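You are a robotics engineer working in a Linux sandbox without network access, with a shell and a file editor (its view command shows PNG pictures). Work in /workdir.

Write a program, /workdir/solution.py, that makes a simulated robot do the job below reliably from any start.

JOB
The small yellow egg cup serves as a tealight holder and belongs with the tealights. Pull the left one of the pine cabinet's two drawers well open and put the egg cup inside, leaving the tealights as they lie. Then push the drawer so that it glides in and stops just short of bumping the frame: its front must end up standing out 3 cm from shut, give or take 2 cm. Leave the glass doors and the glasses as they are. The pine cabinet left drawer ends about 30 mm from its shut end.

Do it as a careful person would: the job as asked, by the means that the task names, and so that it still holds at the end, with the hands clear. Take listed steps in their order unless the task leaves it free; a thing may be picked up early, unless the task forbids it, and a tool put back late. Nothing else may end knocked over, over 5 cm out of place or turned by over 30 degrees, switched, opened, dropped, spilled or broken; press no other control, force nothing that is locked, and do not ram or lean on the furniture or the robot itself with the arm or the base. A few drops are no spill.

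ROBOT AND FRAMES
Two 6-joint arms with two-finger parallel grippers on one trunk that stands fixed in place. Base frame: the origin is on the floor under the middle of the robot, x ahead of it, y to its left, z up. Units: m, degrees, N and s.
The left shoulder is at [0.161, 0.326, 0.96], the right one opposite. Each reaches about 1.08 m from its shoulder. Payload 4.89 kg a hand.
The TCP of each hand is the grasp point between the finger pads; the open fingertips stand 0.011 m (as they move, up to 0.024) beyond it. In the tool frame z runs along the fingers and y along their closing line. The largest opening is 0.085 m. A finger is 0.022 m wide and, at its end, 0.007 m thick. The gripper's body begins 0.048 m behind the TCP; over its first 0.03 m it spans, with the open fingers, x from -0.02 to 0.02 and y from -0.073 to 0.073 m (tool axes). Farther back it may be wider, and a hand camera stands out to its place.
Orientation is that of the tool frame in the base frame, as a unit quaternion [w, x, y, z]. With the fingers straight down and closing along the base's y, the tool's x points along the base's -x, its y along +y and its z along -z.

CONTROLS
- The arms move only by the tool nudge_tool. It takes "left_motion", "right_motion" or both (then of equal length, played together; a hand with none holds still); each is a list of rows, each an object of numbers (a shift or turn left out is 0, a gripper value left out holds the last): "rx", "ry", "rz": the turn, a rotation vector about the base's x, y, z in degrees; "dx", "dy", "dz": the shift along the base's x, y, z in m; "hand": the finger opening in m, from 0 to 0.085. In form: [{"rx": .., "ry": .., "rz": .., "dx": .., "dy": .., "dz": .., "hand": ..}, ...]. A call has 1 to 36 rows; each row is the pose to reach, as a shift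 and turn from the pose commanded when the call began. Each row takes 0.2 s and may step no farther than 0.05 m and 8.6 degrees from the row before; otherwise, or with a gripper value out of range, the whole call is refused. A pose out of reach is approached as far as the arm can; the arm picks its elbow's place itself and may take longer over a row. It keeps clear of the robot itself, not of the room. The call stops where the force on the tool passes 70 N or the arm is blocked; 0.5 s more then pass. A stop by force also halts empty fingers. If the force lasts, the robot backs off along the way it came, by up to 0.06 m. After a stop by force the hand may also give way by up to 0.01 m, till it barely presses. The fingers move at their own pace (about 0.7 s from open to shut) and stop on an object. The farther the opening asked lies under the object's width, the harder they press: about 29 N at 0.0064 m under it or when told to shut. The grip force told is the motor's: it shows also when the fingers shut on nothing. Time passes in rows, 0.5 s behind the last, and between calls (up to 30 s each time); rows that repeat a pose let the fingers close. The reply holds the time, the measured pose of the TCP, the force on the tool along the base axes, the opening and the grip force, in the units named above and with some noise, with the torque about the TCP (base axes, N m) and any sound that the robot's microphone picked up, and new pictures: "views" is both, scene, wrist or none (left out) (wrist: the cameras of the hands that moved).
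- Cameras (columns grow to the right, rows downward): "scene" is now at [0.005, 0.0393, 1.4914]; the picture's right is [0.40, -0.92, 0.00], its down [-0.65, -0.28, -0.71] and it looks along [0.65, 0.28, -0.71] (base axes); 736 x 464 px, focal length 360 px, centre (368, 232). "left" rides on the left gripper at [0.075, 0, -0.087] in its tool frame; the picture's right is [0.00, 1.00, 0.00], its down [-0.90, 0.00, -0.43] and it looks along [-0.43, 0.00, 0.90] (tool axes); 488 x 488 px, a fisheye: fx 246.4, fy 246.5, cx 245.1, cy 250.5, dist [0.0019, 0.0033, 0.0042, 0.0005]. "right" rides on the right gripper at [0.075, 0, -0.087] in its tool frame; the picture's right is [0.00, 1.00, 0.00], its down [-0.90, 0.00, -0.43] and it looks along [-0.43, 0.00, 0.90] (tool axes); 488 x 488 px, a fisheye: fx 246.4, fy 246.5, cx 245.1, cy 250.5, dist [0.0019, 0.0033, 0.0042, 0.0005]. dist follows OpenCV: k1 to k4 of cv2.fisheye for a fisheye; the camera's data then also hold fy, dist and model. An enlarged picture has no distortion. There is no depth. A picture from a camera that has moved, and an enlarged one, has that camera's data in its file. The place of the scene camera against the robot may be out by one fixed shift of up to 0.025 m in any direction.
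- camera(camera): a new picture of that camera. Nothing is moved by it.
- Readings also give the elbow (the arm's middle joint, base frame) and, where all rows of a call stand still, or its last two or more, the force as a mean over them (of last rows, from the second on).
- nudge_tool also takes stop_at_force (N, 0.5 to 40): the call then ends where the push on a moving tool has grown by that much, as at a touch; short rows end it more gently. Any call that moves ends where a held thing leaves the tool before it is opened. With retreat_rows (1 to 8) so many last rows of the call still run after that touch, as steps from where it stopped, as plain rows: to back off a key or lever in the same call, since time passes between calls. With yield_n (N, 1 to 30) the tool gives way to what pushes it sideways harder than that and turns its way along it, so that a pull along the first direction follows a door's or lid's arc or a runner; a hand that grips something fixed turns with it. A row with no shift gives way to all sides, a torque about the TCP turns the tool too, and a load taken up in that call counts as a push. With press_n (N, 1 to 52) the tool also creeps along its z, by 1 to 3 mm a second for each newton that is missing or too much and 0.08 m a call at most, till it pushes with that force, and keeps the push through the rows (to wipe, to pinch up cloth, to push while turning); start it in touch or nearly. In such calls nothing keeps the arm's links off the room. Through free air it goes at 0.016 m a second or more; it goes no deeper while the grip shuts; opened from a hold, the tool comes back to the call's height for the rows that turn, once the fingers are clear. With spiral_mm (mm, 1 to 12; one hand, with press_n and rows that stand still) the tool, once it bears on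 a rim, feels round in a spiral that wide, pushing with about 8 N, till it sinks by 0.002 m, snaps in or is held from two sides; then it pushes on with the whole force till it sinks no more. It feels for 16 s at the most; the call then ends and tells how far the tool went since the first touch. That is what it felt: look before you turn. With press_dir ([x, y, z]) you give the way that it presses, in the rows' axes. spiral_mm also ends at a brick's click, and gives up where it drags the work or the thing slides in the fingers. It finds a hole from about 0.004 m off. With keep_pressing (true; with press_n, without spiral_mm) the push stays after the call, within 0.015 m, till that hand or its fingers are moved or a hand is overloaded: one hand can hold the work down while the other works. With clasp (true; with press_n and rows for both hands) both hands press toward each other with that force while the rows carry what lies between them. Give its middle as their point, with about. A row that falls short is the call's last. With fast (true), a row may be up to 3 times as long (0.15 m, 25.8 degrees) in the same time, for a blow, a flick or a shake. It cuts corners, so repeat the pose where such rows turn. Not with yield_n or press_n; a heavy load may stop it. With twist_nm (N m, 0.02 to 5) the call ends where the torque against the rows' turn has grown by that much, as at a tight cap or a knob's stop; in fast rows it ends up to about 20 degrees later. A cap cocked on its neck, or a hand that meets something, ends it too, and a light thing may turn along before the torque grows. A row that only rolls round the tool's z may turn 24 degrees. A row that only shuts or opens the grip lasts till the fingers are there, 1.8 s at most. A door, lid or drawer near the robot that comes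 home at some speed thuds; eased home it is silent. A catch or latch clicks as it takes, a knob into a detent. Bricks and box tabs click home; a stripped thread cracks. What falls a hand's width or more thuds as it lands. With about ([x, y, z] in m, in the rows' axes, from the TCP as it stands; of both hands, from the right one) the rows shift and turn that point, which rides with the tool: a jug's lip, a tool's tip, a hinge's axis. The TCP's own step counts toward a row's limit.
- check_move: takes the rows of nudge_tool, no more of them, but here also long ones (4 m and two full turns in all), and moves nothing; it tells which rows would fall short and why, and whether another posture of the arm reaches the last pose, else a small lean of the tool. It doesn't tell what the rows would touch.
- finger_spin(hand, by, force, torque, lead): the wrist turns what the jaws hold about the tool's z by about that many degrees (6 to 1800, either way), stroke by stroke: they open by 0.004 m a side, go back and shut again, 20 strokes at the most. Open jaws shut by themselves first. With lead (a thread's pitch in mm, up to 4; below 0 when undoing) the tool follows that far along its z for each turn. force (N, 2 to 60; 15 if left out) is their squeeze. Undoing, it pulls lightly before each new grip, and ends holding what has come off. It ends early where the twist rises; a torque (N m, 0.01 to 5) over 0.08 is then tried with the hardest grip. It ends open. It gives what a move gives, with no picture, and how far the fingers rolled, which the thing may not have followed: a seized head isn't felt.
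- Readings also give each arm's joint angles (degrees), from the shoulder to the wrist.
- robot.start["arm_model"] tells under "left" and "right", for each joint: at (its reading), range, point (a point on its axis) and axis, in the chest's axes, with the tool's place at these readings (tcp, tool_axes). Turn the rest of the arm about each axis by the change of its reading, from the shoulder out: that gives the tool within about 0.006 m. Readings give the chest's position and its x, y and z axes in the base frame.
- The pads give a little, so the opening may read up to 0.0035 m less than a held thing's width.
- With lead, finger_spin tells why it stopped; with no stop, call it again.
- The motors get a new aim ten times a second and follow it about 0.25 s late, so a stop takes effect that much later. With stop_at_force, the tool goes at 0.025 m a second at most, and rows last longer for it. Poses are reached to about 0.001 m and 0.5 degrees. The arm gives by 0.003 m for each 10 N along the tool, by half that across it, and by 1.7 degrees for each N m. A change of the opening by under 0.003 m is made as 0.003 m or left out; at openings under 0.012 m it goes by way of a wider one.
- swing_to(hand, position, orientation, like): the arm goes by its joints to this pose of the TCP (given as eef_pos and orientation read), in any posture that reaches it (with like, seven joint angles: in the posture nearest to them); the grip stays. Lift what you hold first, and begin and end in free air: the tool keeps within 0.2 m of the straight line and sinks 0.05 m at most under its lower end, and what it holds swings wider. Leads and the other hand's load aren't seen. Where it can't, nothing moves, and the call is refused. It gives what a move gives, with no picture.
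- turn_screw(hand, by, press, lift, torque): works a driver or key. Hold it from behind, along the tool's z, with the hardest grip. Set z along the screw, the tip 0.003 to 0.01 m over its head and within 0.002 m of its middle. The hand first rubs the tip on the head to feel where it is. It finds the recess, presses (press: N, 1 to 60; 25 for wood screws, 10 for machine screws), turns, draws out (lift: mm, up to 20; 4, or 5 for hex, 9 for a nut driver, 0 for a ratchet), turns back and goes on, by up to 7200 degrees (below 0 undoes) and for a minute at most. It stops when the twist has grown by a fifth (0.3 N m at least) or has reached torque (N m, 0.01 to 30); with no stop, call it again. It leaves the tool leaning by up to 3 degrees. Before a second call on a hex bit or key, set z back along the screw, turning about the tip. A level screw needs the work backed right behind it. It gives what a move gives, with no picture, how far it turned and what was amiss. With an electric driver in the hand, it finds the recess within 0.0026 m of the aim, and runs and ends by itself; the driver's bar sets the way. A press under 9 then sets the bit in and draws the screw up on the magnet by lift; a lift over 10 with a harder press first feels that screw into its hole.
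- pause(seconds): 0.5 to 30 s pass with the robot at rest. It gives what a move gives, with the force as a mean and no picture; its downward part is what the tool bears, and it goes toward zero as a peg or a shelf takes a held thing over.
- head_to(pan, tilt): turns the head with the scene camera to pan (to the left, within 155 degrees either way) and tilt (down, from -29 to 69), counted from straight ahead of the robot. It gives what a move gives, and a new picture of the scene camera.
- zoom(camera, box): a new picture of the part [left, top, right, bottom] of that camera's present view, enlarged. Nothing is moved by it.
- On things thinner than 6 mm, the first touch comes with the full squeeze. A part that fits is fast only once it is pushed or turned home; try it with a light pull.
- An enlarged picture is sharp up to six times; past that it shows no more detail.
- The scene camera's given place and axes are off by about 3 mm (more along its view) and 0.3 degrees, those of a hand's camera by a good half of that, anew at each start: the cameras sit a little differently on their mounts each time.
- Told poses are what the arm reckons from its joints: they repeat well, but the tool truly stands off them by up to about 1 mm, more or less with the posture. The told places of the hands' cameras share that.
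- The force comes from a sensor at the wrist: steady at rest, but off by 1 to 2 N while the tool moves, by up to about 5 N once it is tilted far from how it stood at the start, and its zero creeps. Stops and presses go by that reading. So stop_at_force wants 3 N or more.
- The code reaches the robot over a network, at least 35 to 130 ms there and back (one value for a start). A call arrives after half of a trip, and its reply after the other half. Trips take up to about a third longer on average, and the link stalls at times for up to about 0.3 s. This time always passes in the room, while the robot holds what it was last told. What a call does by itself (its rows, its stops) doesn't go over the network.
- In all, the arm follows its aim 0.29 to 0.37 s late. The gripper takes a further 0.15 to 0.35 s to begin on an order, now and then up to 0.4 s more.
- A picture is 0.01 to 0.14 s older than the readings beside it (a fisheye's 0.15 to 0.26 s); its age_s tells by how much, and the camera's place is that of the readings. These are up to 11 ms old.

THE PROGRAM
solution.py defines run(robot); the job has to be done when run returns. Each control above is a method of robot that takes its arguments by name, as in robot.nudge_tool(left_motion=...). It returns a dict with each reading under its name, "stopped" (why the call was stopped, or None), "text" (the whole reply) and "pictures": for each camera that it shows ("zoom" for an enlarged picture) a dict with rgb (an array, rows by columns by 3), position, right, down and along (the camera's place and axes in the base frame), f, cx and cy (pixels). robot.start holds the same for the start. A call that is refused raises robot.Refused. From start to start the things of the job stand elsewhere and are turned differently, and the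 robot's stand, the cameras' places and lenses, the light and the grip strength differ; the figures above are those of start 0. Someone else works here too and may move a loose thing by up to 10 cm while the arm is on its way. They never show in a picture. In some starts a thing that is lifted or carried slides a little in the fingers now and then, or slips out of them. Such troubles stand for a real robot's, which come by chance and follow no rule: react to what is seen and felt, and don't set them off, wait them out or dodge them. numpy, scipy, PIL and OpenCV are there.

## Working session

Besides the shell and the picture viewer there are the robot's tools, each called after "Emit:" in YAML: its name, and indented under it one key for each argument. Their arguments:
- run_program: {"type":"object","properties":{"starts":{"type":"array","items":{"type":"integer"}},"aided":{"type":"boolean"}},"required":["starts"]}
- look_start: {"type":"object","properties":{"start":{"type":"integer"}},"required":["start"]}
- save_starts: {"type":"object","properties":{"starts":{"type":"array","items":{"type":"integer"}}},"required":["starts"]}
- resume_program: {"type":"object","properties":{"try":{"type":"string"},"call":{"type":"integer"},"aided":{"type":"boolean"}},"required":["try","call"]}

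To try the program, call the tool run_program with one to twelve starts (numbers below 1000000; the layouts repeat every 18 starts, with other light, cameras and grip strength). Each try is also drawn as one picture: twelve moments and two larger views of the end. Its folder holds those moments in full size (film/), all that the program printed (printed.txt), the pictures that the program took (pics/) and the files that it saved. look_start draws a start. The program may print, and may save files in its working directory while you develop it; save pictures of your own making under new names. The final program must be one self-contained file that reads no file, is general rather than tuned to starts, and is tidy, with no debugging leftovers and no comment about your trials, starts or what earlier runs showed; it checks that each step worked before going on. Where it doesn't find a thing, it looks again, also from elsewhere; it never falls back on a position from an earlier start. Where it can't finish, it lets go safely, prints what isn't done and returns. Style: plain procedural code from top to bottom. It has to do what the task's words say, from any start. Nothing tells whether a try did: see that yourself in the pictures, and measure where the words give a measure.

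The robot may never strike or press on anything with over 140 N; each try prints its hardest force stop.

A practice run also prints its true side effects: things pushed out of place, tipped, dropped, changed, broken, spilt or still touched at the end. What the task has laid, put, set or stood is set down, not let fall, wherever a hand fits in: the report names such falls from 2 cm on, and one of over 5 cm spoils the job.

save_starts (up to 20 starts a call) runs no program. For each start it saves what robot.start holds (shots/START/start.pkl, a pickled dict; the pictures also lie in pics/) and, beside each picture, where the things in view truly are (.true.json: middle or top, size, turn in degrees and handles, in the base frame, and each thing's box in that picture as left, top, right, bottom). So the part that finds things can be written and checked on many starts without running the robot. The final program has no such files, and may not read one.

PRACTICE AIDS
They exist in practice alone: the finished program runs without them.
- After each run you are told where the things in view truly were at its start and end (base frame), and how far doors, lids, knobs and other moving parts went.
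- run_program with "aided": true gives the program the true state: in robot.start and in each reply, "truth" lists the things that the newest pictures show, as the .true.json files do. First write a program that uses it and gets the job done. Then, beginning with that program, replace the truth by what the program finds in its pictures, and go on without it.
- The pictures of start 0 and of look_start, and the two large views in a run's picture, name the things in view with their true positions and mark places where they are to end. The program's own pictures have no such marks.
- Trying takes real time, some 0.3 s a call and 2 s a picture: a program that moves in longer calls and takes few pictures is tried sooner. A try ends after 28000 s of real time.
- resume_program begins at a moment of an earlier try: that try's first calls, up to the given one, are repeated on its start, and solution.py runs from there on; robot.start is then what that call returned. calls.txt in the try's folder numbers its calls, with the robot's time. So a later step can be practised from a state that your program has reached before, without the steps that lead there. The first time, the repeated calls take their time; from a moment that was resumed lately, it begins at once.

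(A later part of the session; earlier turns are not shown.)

View /workdir/pics/m_scene0.png

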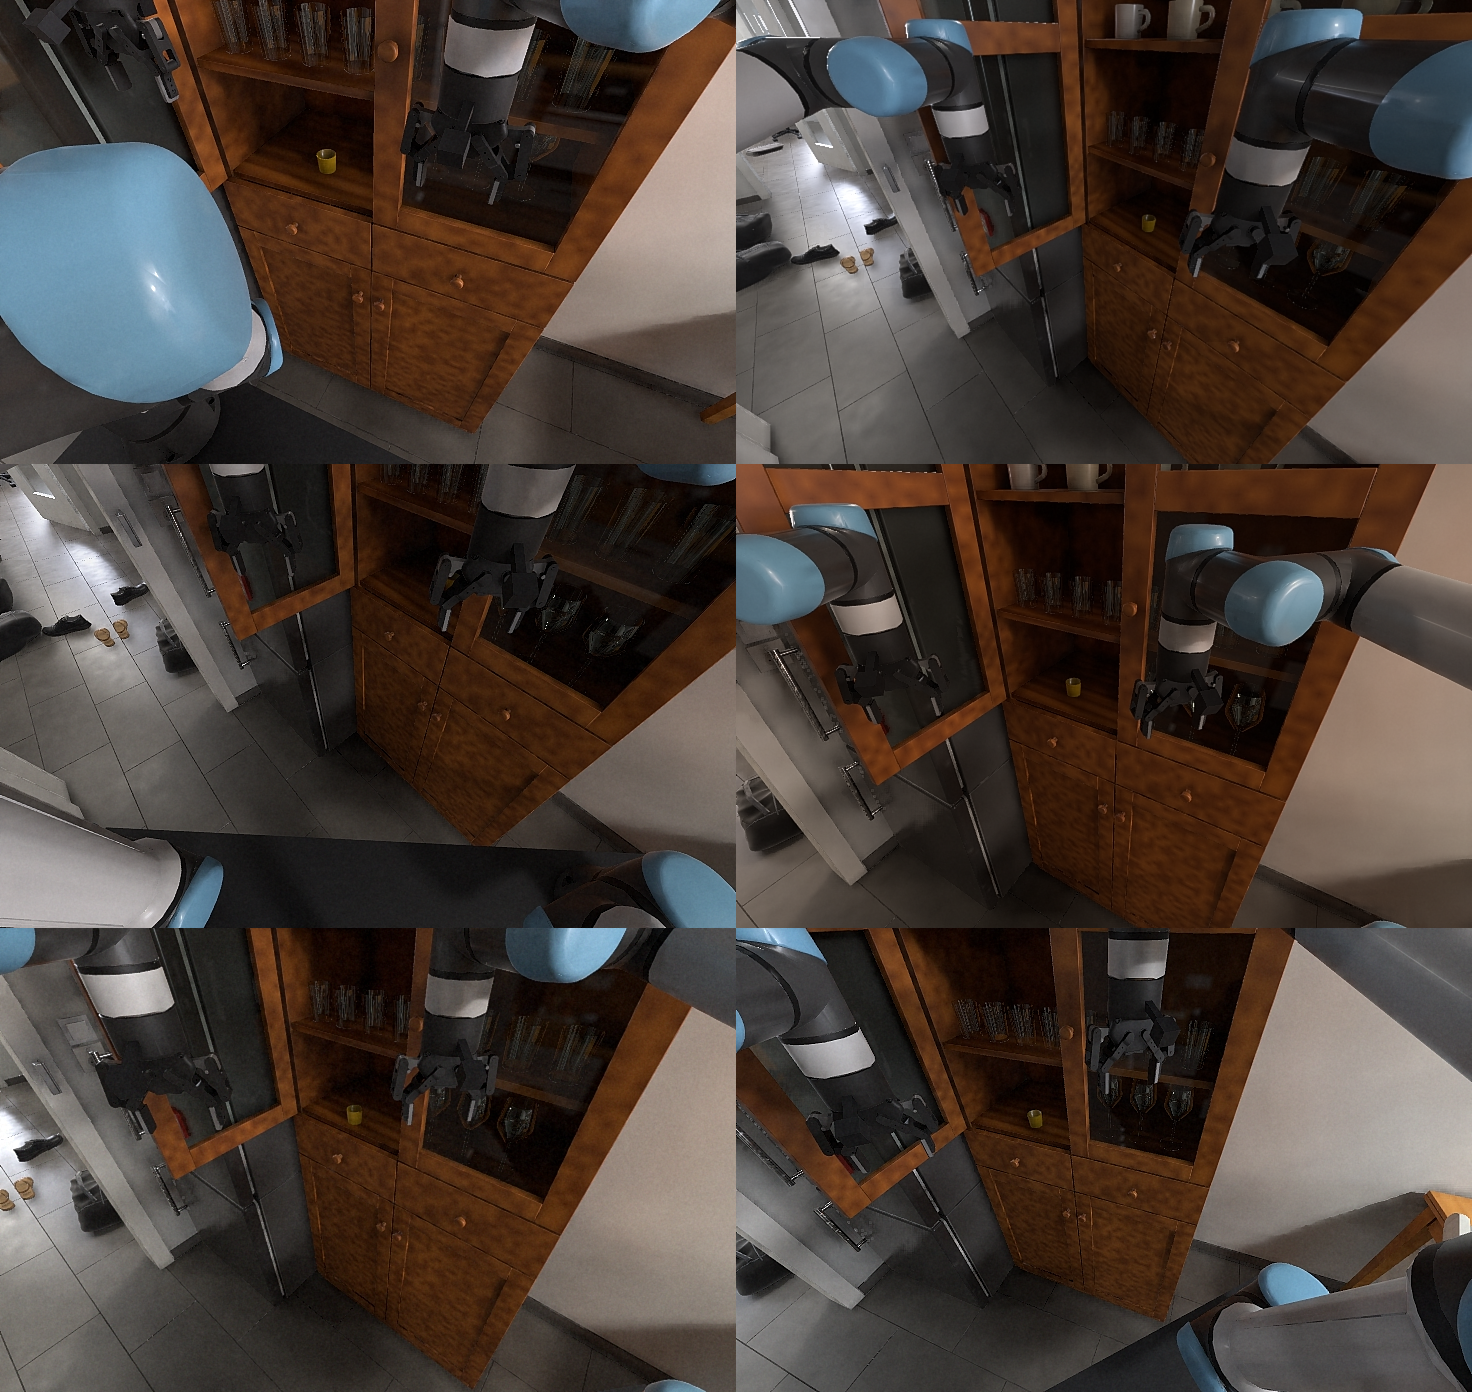

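View /workdir/pics/m_scene1.png

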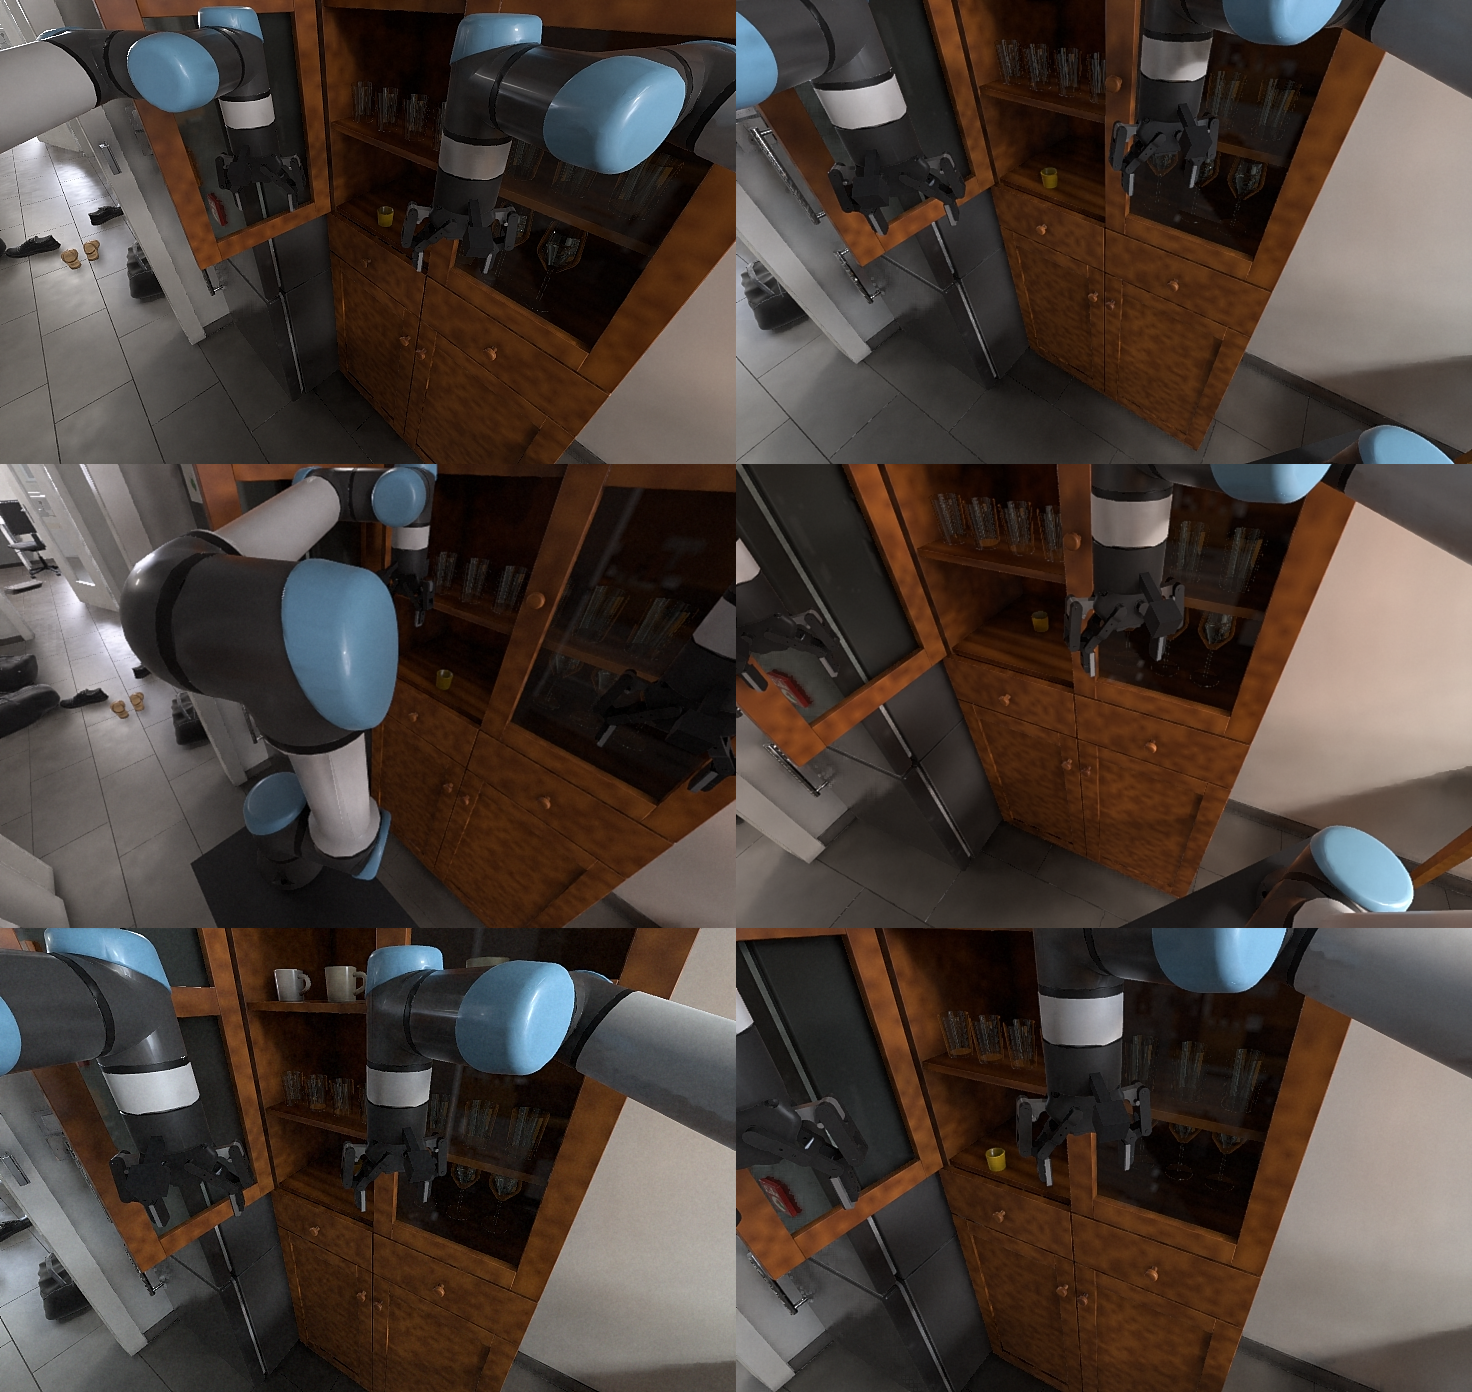

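View /workdir/pics/m_left0.png

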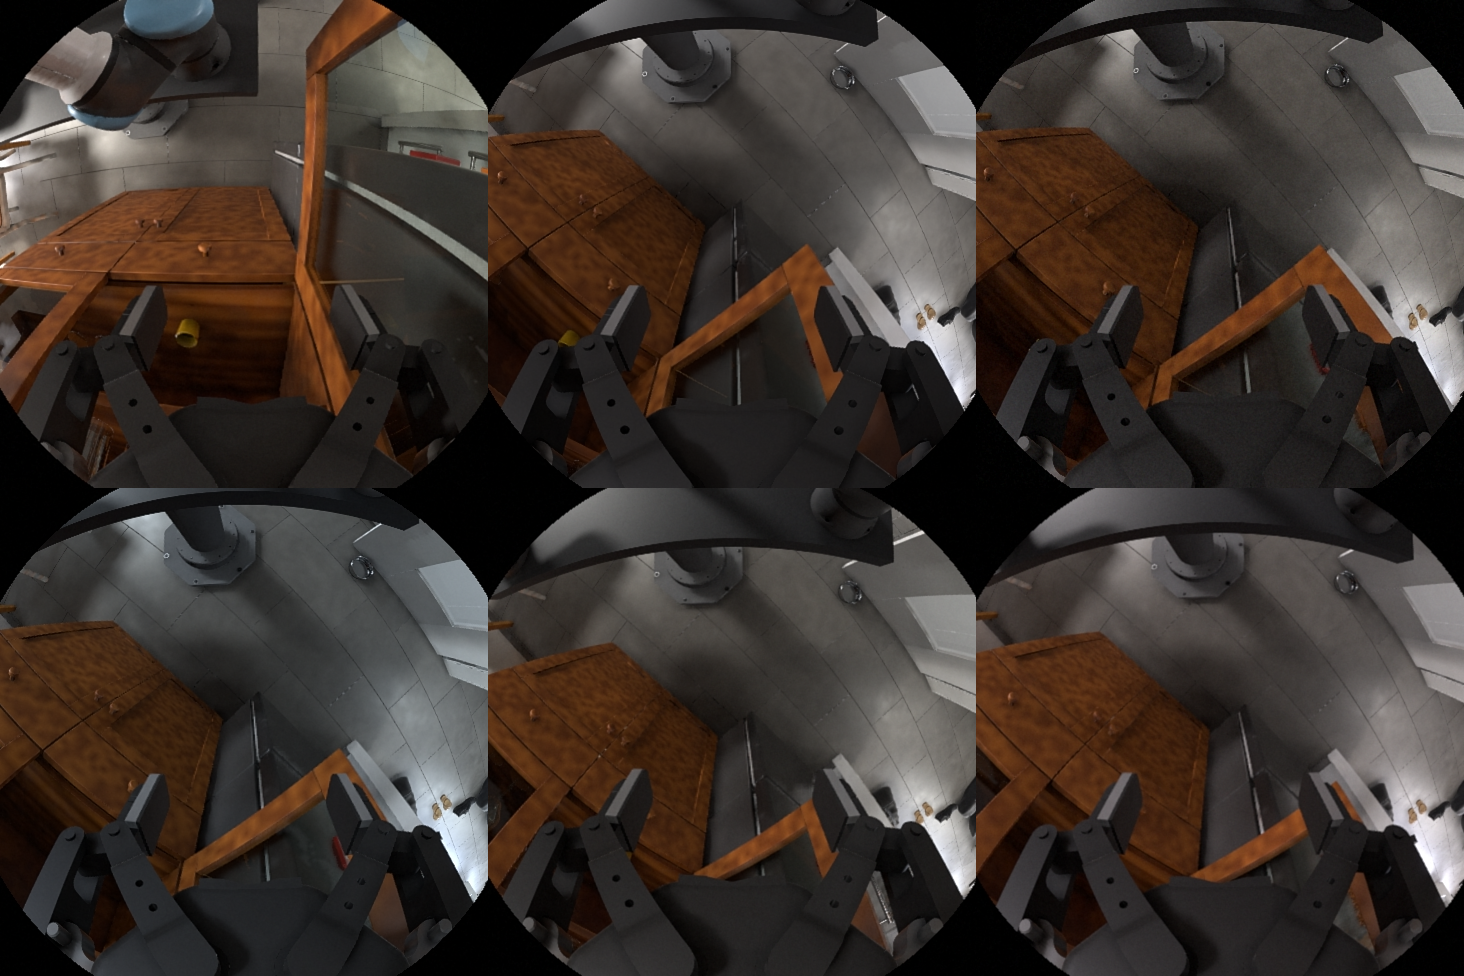

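```bash
cd /workdir; mkdir -p dev; cat > dev/common.py <<'E'
import pickle, json, numpy as np, cv2
from PIL import Image
def load(i):
    s=pickle.load(open(f'/workdir/shots/{i}/start.pkl','rb'))
    th={}
    for c in ['scene','left','right']:
        for t in json.load(open(f'/workdir/shots/{i}/pics/000_{c}.true.json'))['things']:
            th.setdefault(t['name'],t)
    d=th['pine cabinet left drawer']
    yaw=np.arctan2(-d['axis'][1],-d['axis'][0])
    h=np.array(d['handles'][0])
    o=h[:2]+0.022*np.array([np.cos(yaw),np.sin(yaw)])
    return s,th,np.array([o[0],o[1],yaw])
def to_base(pose,P):
    c,s=np.cos(pose[2]),np.sin(pose[2]); P=np.asarray(P,float)
    return np.stack([pose[0]+c*P[...,0]-s*P[...,1],pose[1]+s*P[...,0]+c*P[...,1],P[...,2]],-1)
def to_cab(pose,P):
    c,s=np.cos(pose[2]),np.sin(pose[2]); P=np.asarray(P,float)
    x=P[...,0]-pose[0]; y=P[...,1]-pose[1]
    return np.stack([c*x+s*y,-s*x+c*y,P[...,2]],-1)
def project(pic,P):
    d=np.asarray(P,float)-np.asarray(pic['position'])
    x=d@np.asarray(pic['right']); y=d@np.asarray(pic['down']); z=d@np.asarray(pic['along'])
    if pic.get('model')=='fisheye':
        r=np.hypot(x,y)+1e-12; t=np.arctan2(r,z); k=pic['dist']
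        td=t*(1+k[0]*t**2+k[1]*t**4+k[2]*t**6+k[3]*t**8)
        return np.stack([pic['cx']+pic['f']*td*x/r,pic['cy']+pic['fy']*td*y/r],-1)
    z=np.maximum(z,1e-6)
    return np.stack([pic['cx']+pic['f']*x/z,pic['cy']+pic['f']*y/z],-1)
def ray(pic,uv):
    uv=np.asarray(uv,float)
    x=(uv[...,0]-pic['cx'])/pic['f']; y=(uv[...,1]-pic['cy'])/pic.get('fy',pic['f'])
    if pic.get('model')=='fisheye':
        td=np.hypot(x,y)+1e-12; t=td.copy(); k=pic['dist']
        for _ in range(8): t=td/(1+k[0]*t**2+k[1]*t**4+k[2]*t**6+k[3]*t**8)
        v=np.stack([np.sin(t)*x/td,np.sin(t)*y/td,np.cos(t)],-1)
    else:
        v=np.stack([x,y,np.ones_like(x)],-1); v/=np.linalg.norm(v,axis=-1,keepdims=True)
    return v@np.array([pic['right'],pic['down'],pic['along']])
def loadpic(path):
    p=json.load(open(path[:-4]+'.json')); p['rgb']=np.array(Image.open(path).convert('RGB'))
    for k in ['position','right','down','along']: p[k]=np.array(p[k])
    return p
def warp(pic,P):
    uv=project(pic,P).astype(np.float32)
    return cv2.remap(pic['rgb'],uv[...,0],uv[...,1],cv2.INTER_CUBIC)
E
cat > dev/a1.py <<'E'
from common import *
for i in range(18):
    s,th,pose=load(i)
    cup=np.array(th['egg cup']['centre'])
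    out=[]
    for c in ['scene','left','right']:
        p=s['pictures'][c]
        hsv=cv2.cvtColor(p['rgb'],cv2.COLOR_RGB2HSV)
        m=((hsv[...,0]>19)&(hsv[...,0]<35)&(hsv[...,1]>130)&(hsv[...,2]>30)).astype(np.uint8)
        uv=project(p,cup)
        n,l,st,ce=cv2.connectedComponentsWithStats(m)
        b=[(k) for k in range(1,n) if st[k,4]>15 and np.linalg.norm(ce[k]-uv)<25]
        if b:
            k=max(b,key=lambda k:st[k,4]); out.append((c,np.round(np.array([st[k,0]+st[k,2]/2,st[k,1]+st[k,3]/2])-uv,1).tolist(),int(st[k,4])))
    print(i,np.round(pose,3),'cup',np.round(to_cab(pose,cup),3),'Lbase',np.round(to_cab(pose,[.06,.42,0])[:2],3),'Ltcp',np.round(to_cab(pose,s['left_eef_pos']),2),'Rtcp',np.round(to_cab(pose,s['right_eef_pos']),2),s['pictures']['scene']['position'],s['pictures']['scene']['f'],out)
E
cd dev; python3 a1.py
```

```text
0 [ 0.51  0.44 -0.  ] cup [ 0.12  -0.032  0.981] Lbase [-0.45 -0.02] Ltcp [-0.16  0.09  1.25] Rtcp [-0.13 -0.37  1.19] [0.005  0.0393 1.4914] 360.2 [('scene', [-4.6, -8.4], 277), ('left', [-0.3, -0.4], 281), ('right', [0.9, 0.5], 447)]
1 [ 0.743 -0.05  -0.785] cup [ 0.122 -0.007  0.981] Lbase [-0.815 -0.151] Ltcp [-0.37  0.04  1.22] Rtcp [-0.19 -0.37  1.22] [0.0225 0.0021 1.5094] 282.1 [('scene', [-1.3, -0.2], 133), ('left', [-2.8, -3.2], 179), ('right', [-2.4, -5.9], 72)]
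2 [ 0.743 -0.05  -0.785] cup [ 0.191 -0.047  0.981] Lbase [-0.815 -0.151] Ltcp [-0.34  0.02  1.19] Rtcp [-0.2  -0.34  1.2 ] [0.0061 0.0037 1.4818] 303.0 []
3 [ 0.778 -0.085 -0.785] cup [0.117 0.009 0.981] Lbase [-0.864 -0.151] Ltcp [-0.36  0.01  1.18] Rtcp [-0.15 -0.38  1.16] [ 0.0202 -0.0293  1.5136] 331.8 [('scene', [4.2, -1.4], 76)]
4 [ 0.814 -0.05  -0.785] cup [ 0.064 -0.003  0.981] Lbase [-0.865 -0.201] Ltcp [-0.43 -0.1   1.24] Rtcp [-0.17 -0.37  1.23] [ 0.0185 -0.0135  1.5027] 331.6 [('scene', [-5.3, -5.0], 204), ('right', [1.2, 0.4], 331)]
5 [ 0.778 -0.085 -0.785] cup [ 0.088 -0.035  0.981] Lbase [-0.864 -0.151] Ltcp [-0.36 -0.08  1.19] Rtcp [-0.14 -0.4   1.28] [ 0.0079 -0.0436  1.499 ] 287.3 [('scene', [-0.7, -3.9], 175), ('right', [-0.7, 1.5], 296)]
6 [ 0.743  0.021 -0.785] cup [0.071 0.011 0.981] Lbase [-0.764 -0.201] Ltcp [-0.28 -0.03  1.18] Rtcp [-0.17 -0.35  1.19] [0.0217 0.0047 1.5079] 334.3 [('scene', [-3.1, -3.7], 155)]
7 [ 0.814 -0.05  -0.785] cup [0.072 0.026 0.981] Lbase [-0.865 -0.201] Ltcp [-0.38 -0.13  1.19] Rtcp [-0.16 -0.39  1.22] [ 0.0158 -0.0241  1.5011] 346.1 [('scene', [-5.1, -3.6], 230), ('left', [-0.2, -2.1], 126), ('right', [0.6, -0.0], 259)]
8 [ 0.56  0.49 -0.  ] cup [ 0.072 -0.03   0.981] Lbase [-0.5  -0.07] Ltcp [-0.06  0.03  1.2 ] Rtcp [-0.17 -0.47  1.21] [-0.0143  0.0776  1.5031] 297.3 [('scene', [5.9, -1.7], 113), ('left', [4.8, 11.3], 108), ('right', [-1.8, 0.6], 264)]
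9 [ 0.743 -0.05  -0.785] cup [0.204 0.008 0.981] Lbase [-0.815 -0.151] Ltcp [-0.34  0.08  1.16] Rtcp [-0.19 -0.38  1.23] [ 0.0088 -0.0383  1.4968] 349.4 []
10 [ 0.743 -0.05  -0.785] cup [ 0.216 -0.002  0.981] Lbase [-0.815 -0.151] Ltcp [-0.37 -0.15  1.25] Rtcp [-0.2  -0.35  1.24] [ 0.0236 -0.0262  1.521 ] 296.6 []
11 [ 0.778 -0.015 -0.785] cup [0.053 0.044 0.981] Lbase [-0.815 -0.2  ] Ltcp [-0.42 -0.18  1.28] Rtcp [-0.21 -0.36  1.25] [ 0.0178 -0.0351  1.512 ] 378.4 [('scene', [3.7, -3.6], 357), ('left', [1.7, -0.5], 206), ('right', [1.7, -2.9], 231)]
12 [ 0.778 -0.014 -0.785] cup [ 0.106 -0.026  0.981] Lbase [-0.814 -0.201] Ltcp [-0.41 -0.09  1.24] Rtcp [-0.19 -0.42  1.16] [0.0153 0.0053 1.4953] 371.2 [('scene', [-1.1, -5.9], 245)]
13 [ 0.778 -0.015 -0.785] cup [ 0.108 -0.037  0.981] Lbase [-0.815 -0.2  ] Ltcp [-0.39 -0.    1.17] Rtcp [-0.21 -0.37  1.21] [ 0.013  -0.0275  1.4976] 337.9 [('scene', [-4.8, -9.6], 22), ('right', [2.1, -0.7], 257)]
14 [ 0.51  0.49 -0.  ] cup [0.137 0.041 0.981] Lbase [-0.45 -0.07] Ltcp [-0.13  0.    1.24] Rtcp [-0.12 -0.45  1.25] [-0.0036  0.047   1.4854] 359.5 [('scene', [4.1, 2.1], 173), ('left', [-0.6, -3.7], 244), ('right', [1.5, -0.5], 216)]
15 [ 0.743 -0.05  -0.785] cup [ 0.076 -0.024  0.981] Lbase [-0.815 -0.151] Ltcp [-0.38 -0.15  1.27] Rtcp [-0.19 -0.37  1.21] [0.0138 0.0055 1.4928] 361.4 [('scene', [4.7, -6.1], 129), ('left', [0.0, -0.9], 64), ('right', [-3.3, -0.4], 123)]
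16 [ 0.708 -0.085 -0.785] cup [ 0.095 -0.031  0.981] Lbase [-0.815 -0.101] Ltcp [-0.35 -0.11  1.24] Rtcp [-0.18 -0.38  1.28] [ 0.0198 -0.015   1.5055] 373.9 [('scene', [5.7, 1.1], 212), ('right', [0.0, -0.3], 260)]
17 [ 0.743 -0.05  -0.785] cup [ 0.131 -0.005  0.981] Lbase [-0.815 -0.151] Ltcp [-0.37 -0.06  1.22] Rtcp [-0.19 -0.38  1.24] [ 0.012  -0.0383  1.5022] 370.1 [('scene', [-4.6, -2.7], 281)]
```

```bash
cd /workdir/dev; cat > a2.py <<'E'
from common import *
ys=np.arange(0.30,-0.70,-0.0015); zs=np.arange(1.6,-0.05,-0.0015)
Y,Z=np.meshgrid(ys,zs)
outs=[]
for i,c in [(0,'right'),(3,'scene'),(4,'right')]:
    s,th,pose=load(i)
    P=to_base(pose,np.stack([0*Y,Y,Z],-1))
    im=warp(s['pictures'][c],P)
    im=(255*(im/255.)**0.6).astype(np.uint8)
    for y in np.arange(0.3,-0.7,-0.1):
        x=int(round((0.3-y)/0.0015)); cv2.line(im,(x,0),(x,12),(0,255,0),1); cv2.putText(im,f'{y:.1f}',(x,25),0,0.4,(0,255,0))
    for z in np.arange(1.6,-0.01,-0.1):
        r=int(round((1.6-z)/0.0015)); cv2.line(im,(0,r),(12,r),(0,255,0),1); cv2.putText(im,f'{z:.1f}',(14,r+4),0,0.4,(0,255,0))
    outs.append(im)
Image.fromarray(np.hstack(outs)).save('../pics/rect.png')
E
python3 a2.py
```

```text
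(no output)
```

View /workdir/pics/rect.png

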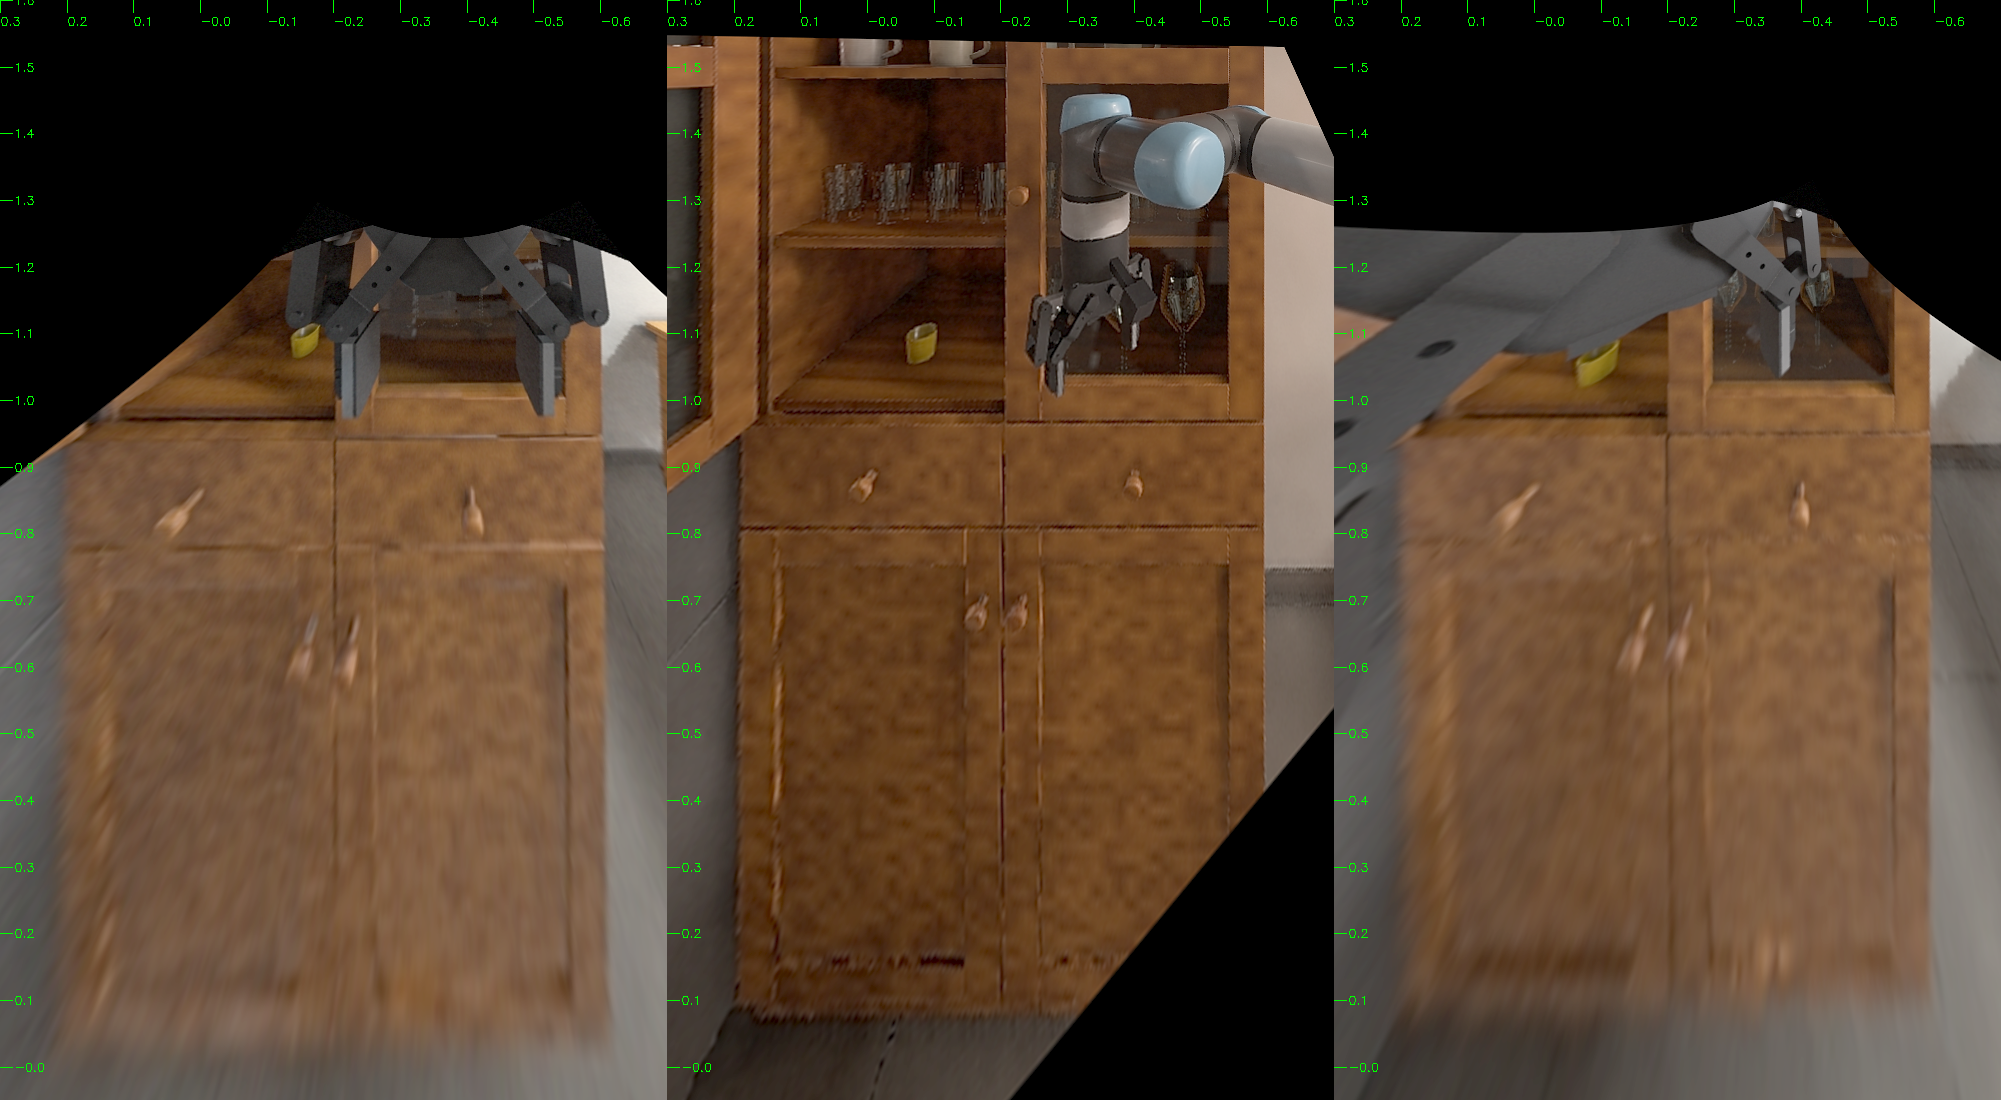

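```bash
cd /workdir; cat > solution.py <<'E'
import numpy as np
def run(robot):
    robot.zoom(camera='right', box=[195,215,255,275])
    robot.zoom(camera='right', box=[380,300,440,360])
    robot.zoom(camera='left', box=[175,220,235,280])
    robot.zoom(camera='scene', box=[275,130,375,200])
    robot.zoom(camera='scene', box=[40,0,220,120])
    r=robot.zoom(camera='scene', box=[380,80,560,220])
    print(r['text'])
    print({k:v for k,v in r['pictures']['zoom'].items() if k!='rgb'}, r['pictures']['zoom']['rgb'].shape)
    r=robot.check_move(right_motion=[{'dx':-0.1},{'dx':-0.3}])
    print(r)
    r=robot.nudge_tool(right_motion=[{'dx':-0.02},{'dx':-0.04}])
    print(r)
E
```

```text
(no output)
```

Emit:
run_program:
  starts: [0]
  aided: true

```text
start 0: the program ran to its end; ended at 2 s after 8 calls; force stops 0; side effects: none; picture: runs/002_start0/film.png
truly, at the start (base frame, m): pine cabinet left drawer middle [0.608, 0.439, 0.851], slid to 0.0 (shut 0.0, open 0.215); egg cup middle [0.63, 0.408, 0.981], turned 66.0 degrees; tumbler middle [0.608, 0.042, 1.265], turned -97.0 degrees; tumbler middle [0.606, 0.131, 1.265], turned -87.0 degrees; pine cabinet left glass door middle [0.314, 0.627, 1.476], turned to 90.0 degrees (shut 0.0, open 92.0); tumbler middle [0.608, -0.047, 1.265], turned -85.0 degrees; tumbler middle [0.606, 0.572, 1.265], turned -105.0 degrees; tumbler middle [0.606, 0.483, 1.265], turned -94.0 degrees; tumbler middle [0.608, 0.22, 1.265], turned -105.0 degrees; tumbler middle [0.609, 0.396, 1.265], turned -70.0 degrees; pine cabinet right glass door middle [0.519, 0.04, 1.476], turned to 0.0 degrees (shut 0.0, open 92.0); tumbler middle [0.609, 0.308, 1.265], turned -88.0 degrees; wine glass middle [0.723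, 0.067, 1.055], turned -88.0 degrees; wine glass middle [0.722, 0.166, 1.055], turned -86.0 degrees; wine glass middle [0.722, -0.031, 1.055], turned -84.0 degrees; pine cabinet right drawer middle [0.608, 0.04, 0.851], slid to 0.0 (shut 0.0, open 0.215)
truly, at the end (base frame, m): pine cabinet left drawer middle [0.608, 0.439, 0.851], slid to 0.0 (shut 0.0, open 0.215); egg cup middle [0.63, 0.408, 0.981], turned 66.0 degrees; pine cabinet left glass door middle [0.314, 0.627, 1.476], turned to 90.0 degrees (shut 0.0, open 92.0); tumbler middle [0.606, 0.572, 1.265], turned -105.0 degrees; tumbler middle [0.606, 0.483, 1.265], turned -94.0 degrees; tumbler middle [0.608, 0.042, 1.265], turned -97.0 degrees; tumbler middle [0.606, 0.131, 1.265], turned -87.0 degrees; tumbler middle [0.609, 0.396, 1.265], turned -70.0 degrees; tumbler middle [0.608, -0.047, 1.265], turned -85.0 degrees; tumbler middle [0.608, 0.22, 1.265], turned -105.0 degrees; pine cabinet right glass door middle [0.519, 0.04, 1.476], turned to 0.0 degrees (shut 0.0, open 92.0); tumbler middle [0.609, 0.308, 1.265], turned -88.0 degrees; wine glass middle [0.723, 0.067, 1.055], turned -88.0 degrees; wine glass middle [0.722, 0.166, 1.055], turned -86.0 degrees; wine glass middle [0.722, -0.031, 1.055], turned -84.0 degrees; pine cabinet right drawer middle [0.608, 0.04, 0.851], slid to 0.0 (shut 0.0, open 0.215)
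truly, parts that move: pine cabinet left drawer slides from 0 (shut) to 215 (open) mm: 0 at the start, 0 to 0 on the way, 0 at the end; pine cabinet left glass door turns from 0 (shut) to 92 (open) degrees: 90 at the start, 90 to 90 on the way, 90 at the end; pine cabinet right glass door turns from 0 (shut) to 92 (open) degrees: 0 at the start, 0 to 0 on the way, 0 at the end; pine cabinet right drawer slides from 0 (shut) to 215 (open) mm: 0 at the start, 0 to 0 on the way, 0 at the end
uth': [{'name': 'pine cabinet left drawer', 'centre': [0.608, 0.439, 0.851], 'handles': [[0.488, 0.44, 0.868]], 'moves': 'slides', 'axis': [-1.0, 0.0, 0.0], 'now': 0.0, 'shut_open': [0.0, 0.215]}, {'name': 'egg cup', 'centre': [0.63, 0.408, 0.981], 'size': [0.046, 0.046, 0.042], 'yaw': 66.0, 'tilt': 0, 'foot_top_z': [0.96, 1.002]}, {'name': 'pine cabinet left glass door', 'centre': [0.314, 0.627, 1.476], 'handles': [[0.144, 0.658, 1.3]], 'moves': 'turns', 'axis': [0.0, 0.0, -1.0], 'pivot': [0.51, 0.636, 0.0], 'now': 90.0, 'shut_open': [0.0, 92.0]}, {'name': 'tumbler', 'centre': [0.606, 0.572, 1.265], 'size': [0.064, 0.061, 0.09], 'yaw': -105.0, 'tilt': 0, 'foot_top_z': [1.22, 1.31]}, {'name': 'tumbler', 'centre': [0.606, 0.483, 1.265], 'size': [0.064, 0.061, 0.09], 'yaw': -94.0, 'tilt': 0, 'foot_top_z': [1.22, 1.31]}, {'name': 'tumbler', 'centre': [0.608, 0.042, 1.265], 'size': [0.064, 0.061, 0.09], 'yaw': -97.0, 'tilt': 0, 'foot_top_z': [1.22, 1.31]}, {'name': 'tumbler', 'centre': [0.606, 0.131, 1.265], 'size': [0.064, 0.061, 0.09], 'yaw': -87.0, 'tilt': 0, 'foot_top_z': [1.22, 1.31]}, {'name': 'tumbler', 'centre': [0.609, 0.396, 1.265], 'size': [0.064, 0.061, 0.09], 'yaw': -70.0, 'tilt': 0, 'foot_top_z': [1.22, 1.31]}, {'name': 'tumbler', 'centre': [0.608, -0.047, 1.265], 'size': [0.064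, 0.061, 0.09], 'yaw': -85.0, 'tilt': 0, 'foot_top_z': [1.22, 1.31]}, {'name': 'tumbler', 'centre': [0.608, 0.22, 1.265], 'size': [0.064, 0.061, 0.09], 'yaw': -105.0, 'tilt': 0, 'foot_top_z': [1.22, 1.31]}, {'name': 'pine cabinet right glass door', 'centre': [0.519, 0.04, 1.476], 'handles': [[0.488, 0.21, 1.3]], 'moves': 'turns', 'axis': [0.0, 0.0, 1.0], 'pivot': [0.51, -0.156, 0.0], 'now': 0.0, 'shut_open': [0.0, 92.0]}, {'name': 'tumbler', 'centre': [0.609, 0.308, 1.265], 'size': [0.064, 0.061, 0.09], 'yaw': -88.0, 'tilt': 0, 'foot_top_z': [1.22, 1.31]}, {'name': 'wine glass', 'centre': [0.723, 0.067, 1.055], 'size': [0.074, 0.074, 0.19], 'yaw': -88.0, 'tilt': 0, 'foot_top_z': [0.96, 1.15]}, {'name': 'wine glass', 'centre': [0.722, 0.166, 1.055], 'size': [0.074, 0.074, 0.19], 'yaw': -86.0, 'tilt': 0, 'foot_top_z': [0.96, 1.15]}, {'name': 'wine glass', 'centre': [0.722, -0.031, 1.055], 'size': [0.074, 0.074, 0.19], 'yaw': -84.0, 'tilt': 0, 'foot_top_z': [0.96, 1.15]}, {'name': 'pine cabinet right drawer', 'centre': [0.608, 0.04, 0.851], 'handles': [[0.488, 0.04, 0.868]], 'moves': 'slides', 'axis': [-1.0, 0.0, 0.0], 'now': 0.0, 'shut_open': [0.0, 0.215]}], 'pictures': {}}
```

```bash
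cd /workdir; ls runs/002_start0 runs/002_start0/pics; cat runs/002_start0/calls.txt | cut -c1-200; sed "s/'truth.*//" runs/002_start0/printed.txt | cut -c1-1500; python3 -c "
from PIL import Image
import glob
fs=sorted(glob.glob('runs/002_start0/pics/*zoom*.png'))
ims=[Image.open(f) for f in fs]; print([i.size for i in ims])
M=Image.new('RGB',(1500,900))
for k,i in enumerate(ims):
    i.thumbnail((500,450)); M.paste(i,((k%3)*500,(k//3)*450))
M.save('pics/z.png')"
```

```text
runs/002_start0:
calls.txt
film
film.png
pics
printed.txt
solution.py

runs/002_start0/pics:
000_left.json
000_left.png
000_right.json
000_right.png
000_scene.json
000_scene.png
001_zoom.json
001_zoom.png
002_zoom.json
002_zoom.png
003_zoom.json
003_zoom.png
004_zoom.json
004_zoom.png
005_zoom.json
005_zoom.png
006_zoom.json
006_zoom.png
1 0.2 s zoom
2 0.3 s zoom
3 0.5 s zoom
4 0.6 s zoom
5 0.7 s zoom
6 0.8 s zoom
7 0.9 s check_move
8 2.1 s nudge_tool
3.31 times; it has an f, cx and cy of its own
{'position': array([0.005 , 0.0393, 1.4914]), 'right': array([ 0.3969, -0.9179,  0.    ]), 'down': array([-0.6486, -0.2804, -0.7076]), 'along': array([ 0.6495,  0.2808, -0.7066]), 'f': 1194.0, 'cx': 29.9, 'cy': 503.8, 'age_s': 0.099} (464, 736, 3)
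{'stopped': None, 'text': 'right hand would fall short: row 2 (row 2: the arm would meet the other arm; short by 0.058 m and 0.0 degrees; no clear posture reaches the last pose from here)', 'right hand would fall short': 'row 2 (row 2: the arm would meet the other arm; short by 0.058 m and 0.0 degrees; no clear posture reaches the last pose from here)', 
{'stopped': None, 'text': "time_s: 2.1\nleft_eef_pos: [0.3451, 0.5275, 1.2539]\nleft_orientation: [0.0, 0.0, 1.0, -0.001]\nleft_wrist_force: [0.3, 0.2, -0.2]\nleft_wrist_torque: [-0.04, 0.03, 0.0]\nleft_grip_width: 0.0851\nleft_grasp_force: 0.1\nleft_joint angles: [-46.8, -26.1, 0.0, 92.9, 66.8, 90.0, -46.8]\nleft_elbow: [-0.063, 0.2789, 1.342]\nright_eef_pos: [0.3411, 0.0702, 1.191]\nright_orientation: [0.0, 0.0, 1.0, -0.001]\nright_wrist_force: [0.7, -0.8, 0.7]\nright_wrist_torque: [0.11, 0.11, 0.0]\nright_grip_width: 0.0851\nright_grasp_force: 0.0\nright_joint angles: [46.5, 8.2, 0.0, 74.1, 82.3, 90.1, 46.5]\nright_elbow: [0.0969, -0.3709, 1.3811]\nright joints allow a turn about the tool's z of: [120.0, -220.0]\nchest position: [-0.0001, 0.0, 0.96]\nchest axes: [[1.0, 0.0, -0.0001], [0.0, 1.0, 0.0], [0.0001, 0.0, 1.0]]\nhead pan, tilt: [23.4, 45.0]", 'time_s': 2.1, 'left_eef_pos': [0.3451, 0.5275, 1.2539], 'left_orientation': [0.0, 0.0, 1.0, -0.001], 'left_wrist_force': [0.3, 0.2, -0.2], 'left_wrist_torque': [-0.04, 0.03, 0.0], 'left_grip_width': 0.0851, 'left_grasp_force': 0.1, 'left_joint angles': [-46.8, -26.1, 0.0, 92.9, 66.8, 90.0, -46.8], 'left_elbow': [-0.063, 0.2789, 1.342], 'right_eef_pos': [0.3411, 0.0702, 1.191], 'right_orientation': [0.0, 0.0, 1.0, -0.001], 'right_wrist_force': [0.7, -0.8, 0.7], 'right_wrist_torque': [0.11, 0.11, 0.0], 'right_grip_width': 0.0851, 'right_grasp_force': 0.0, 'right_joint angles':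 [46.5, 8.2, 0.0, 74.1, 82.3, 90.1, 46.5], 'right_e
[(488, 488), (488, 488), (488, 488), (736, 464), (736, 464), (736, 464)]
```

View /workdir/pics/z.png

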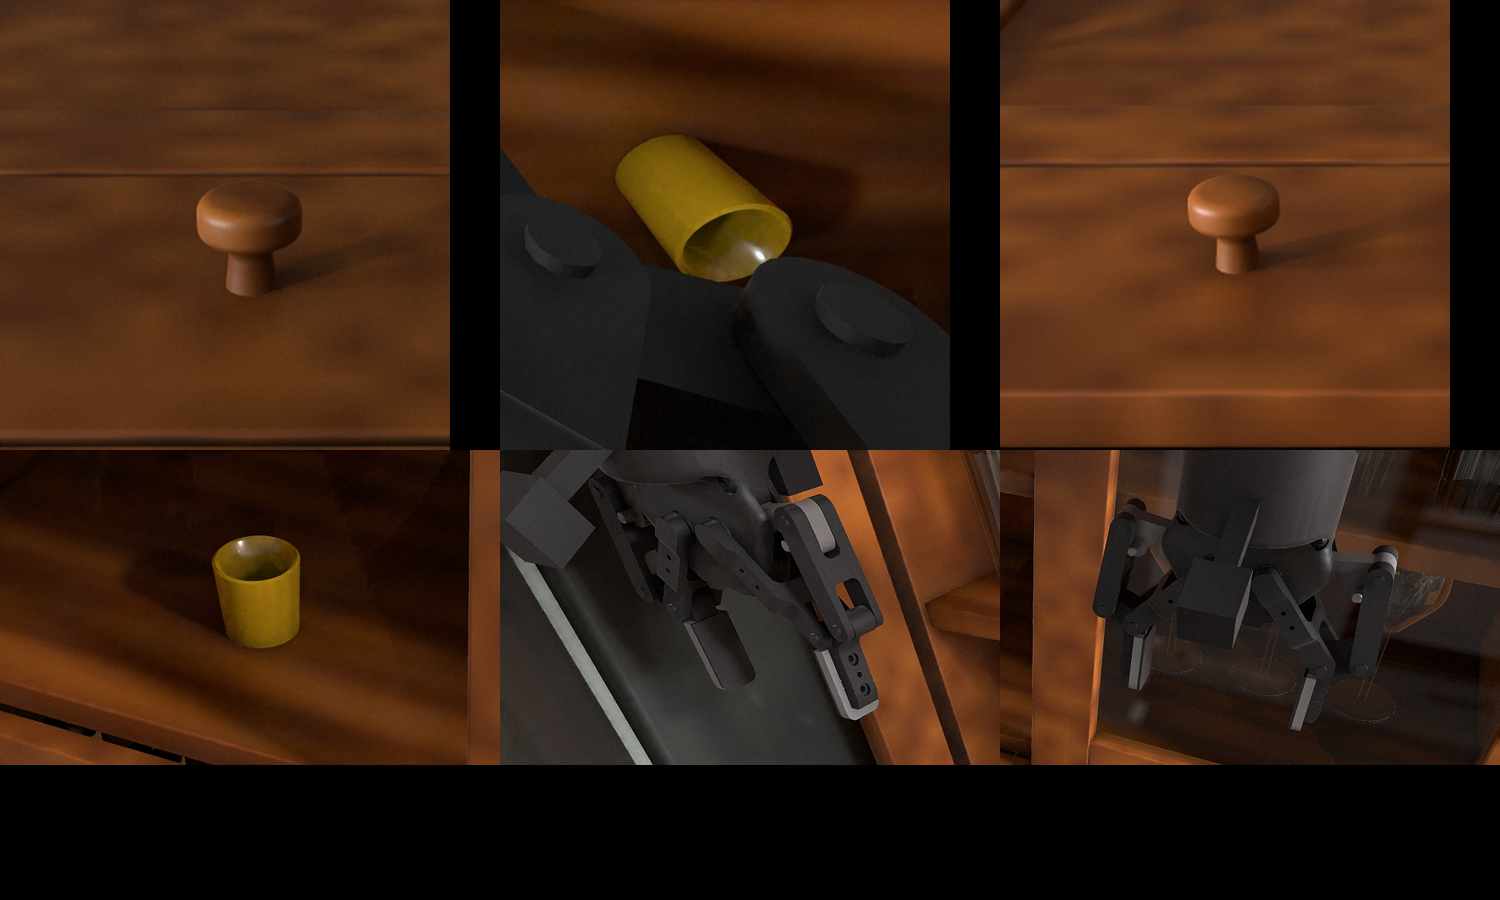

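```bash
cd /workdir/dev; cat > a3.py <<'E'
from common import *
s,th,pose=load(0)
def hit(p,uv,axis,val):
    r=ray(p,np.array(uv,float)); t=(val-p['position'][axis])/r[axis]; return p['position']+t*r
k=488/450
p=loadpic('../runs/002_start0/pics/001_zoom.png')
print('right knob head sides',hit(p,(197*k,218*k),2,0.868),hit(p,(302*k,218*k),2,0.868),'stem base',hit(p,(226*k,287*k),2,0.868),hit(p,(276*k,287*k),2,0.868),'face',hit(p,(250*k,198*k),2,.868))
print('top edge',hit(p,(250*k,433*k),0,0.51),'bottom',hit(p,(250*k,174*k),0,0.51))
p=loadpic('../runs/002_start0/pics/003_zoom.png')
print('left knob head sides',hit(p,(187*k,207*k),2,0.868),hit(p,(280*k,207*k),2,0.868),'stem base',hit(p,(216*k,266*k),2,0.868),hit(p,(259*k,266*k),2,0.868),'face',hit(p,(234*k,188*k),2,.868))
print('top edge',hit(p,(250*k,392*k),0,0.51),'bottom',hit(p,(250*k,163*k),0,0.51))
p=loadpic('../runs/002_start0/pics/002_zoom.png')
for uv in [(178,255),(291,228),(240,203),(225,280)]: print('rim',hit(p,(uv[0]*k,uv[1]*k),2,1.002))
for uv in [(116,182),(200,142),(160,136)]: print('foot',hit(p,(uv[0]*k,uv[1]*k),2,.96))
E
python3 a3.py
```

```text
right knob head sides [0.48904893 0.02429889 0.868     ] [0.48902311 0.0524117  0.868     ] stem base [0.50962451 0.03133832 0.868     ] [0.50961102 0.04498811 0.868     ] face [0.48321736 0.03865931 0.868     ]
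top edge [0.51       0.04268941 0.94401605] bottom [0.51       0.03269124 0.78601255]
left knob head sides [0.48703983 0.42788973 0.868     ] [0.48699114 0.45672411 0.868     ] stem base [0.50748854 0.43538384 0.868     ] [0.50746477 0.44894078 0.868     ] face [0.48056912 0.44290475 0.868     ]
top edge [0.51       0.45605304 0.9405918 ] bottom [0.51       0.43363248 0.77965338]
rim [0.63543379 0.3859526  1.002     ]
rim [0.61961236 0.42706675 1.002     ]
rim [0.60556929 0.40075969 1.002     ]
rim [0.65045404 0.41121874 1.002     ]
foot [0.63761709 0.38874524 0.96      ]
foot [0.6132625  0.41881566 0.96      ]
foot [0.60975202 0.3996137  0.96      ]
```

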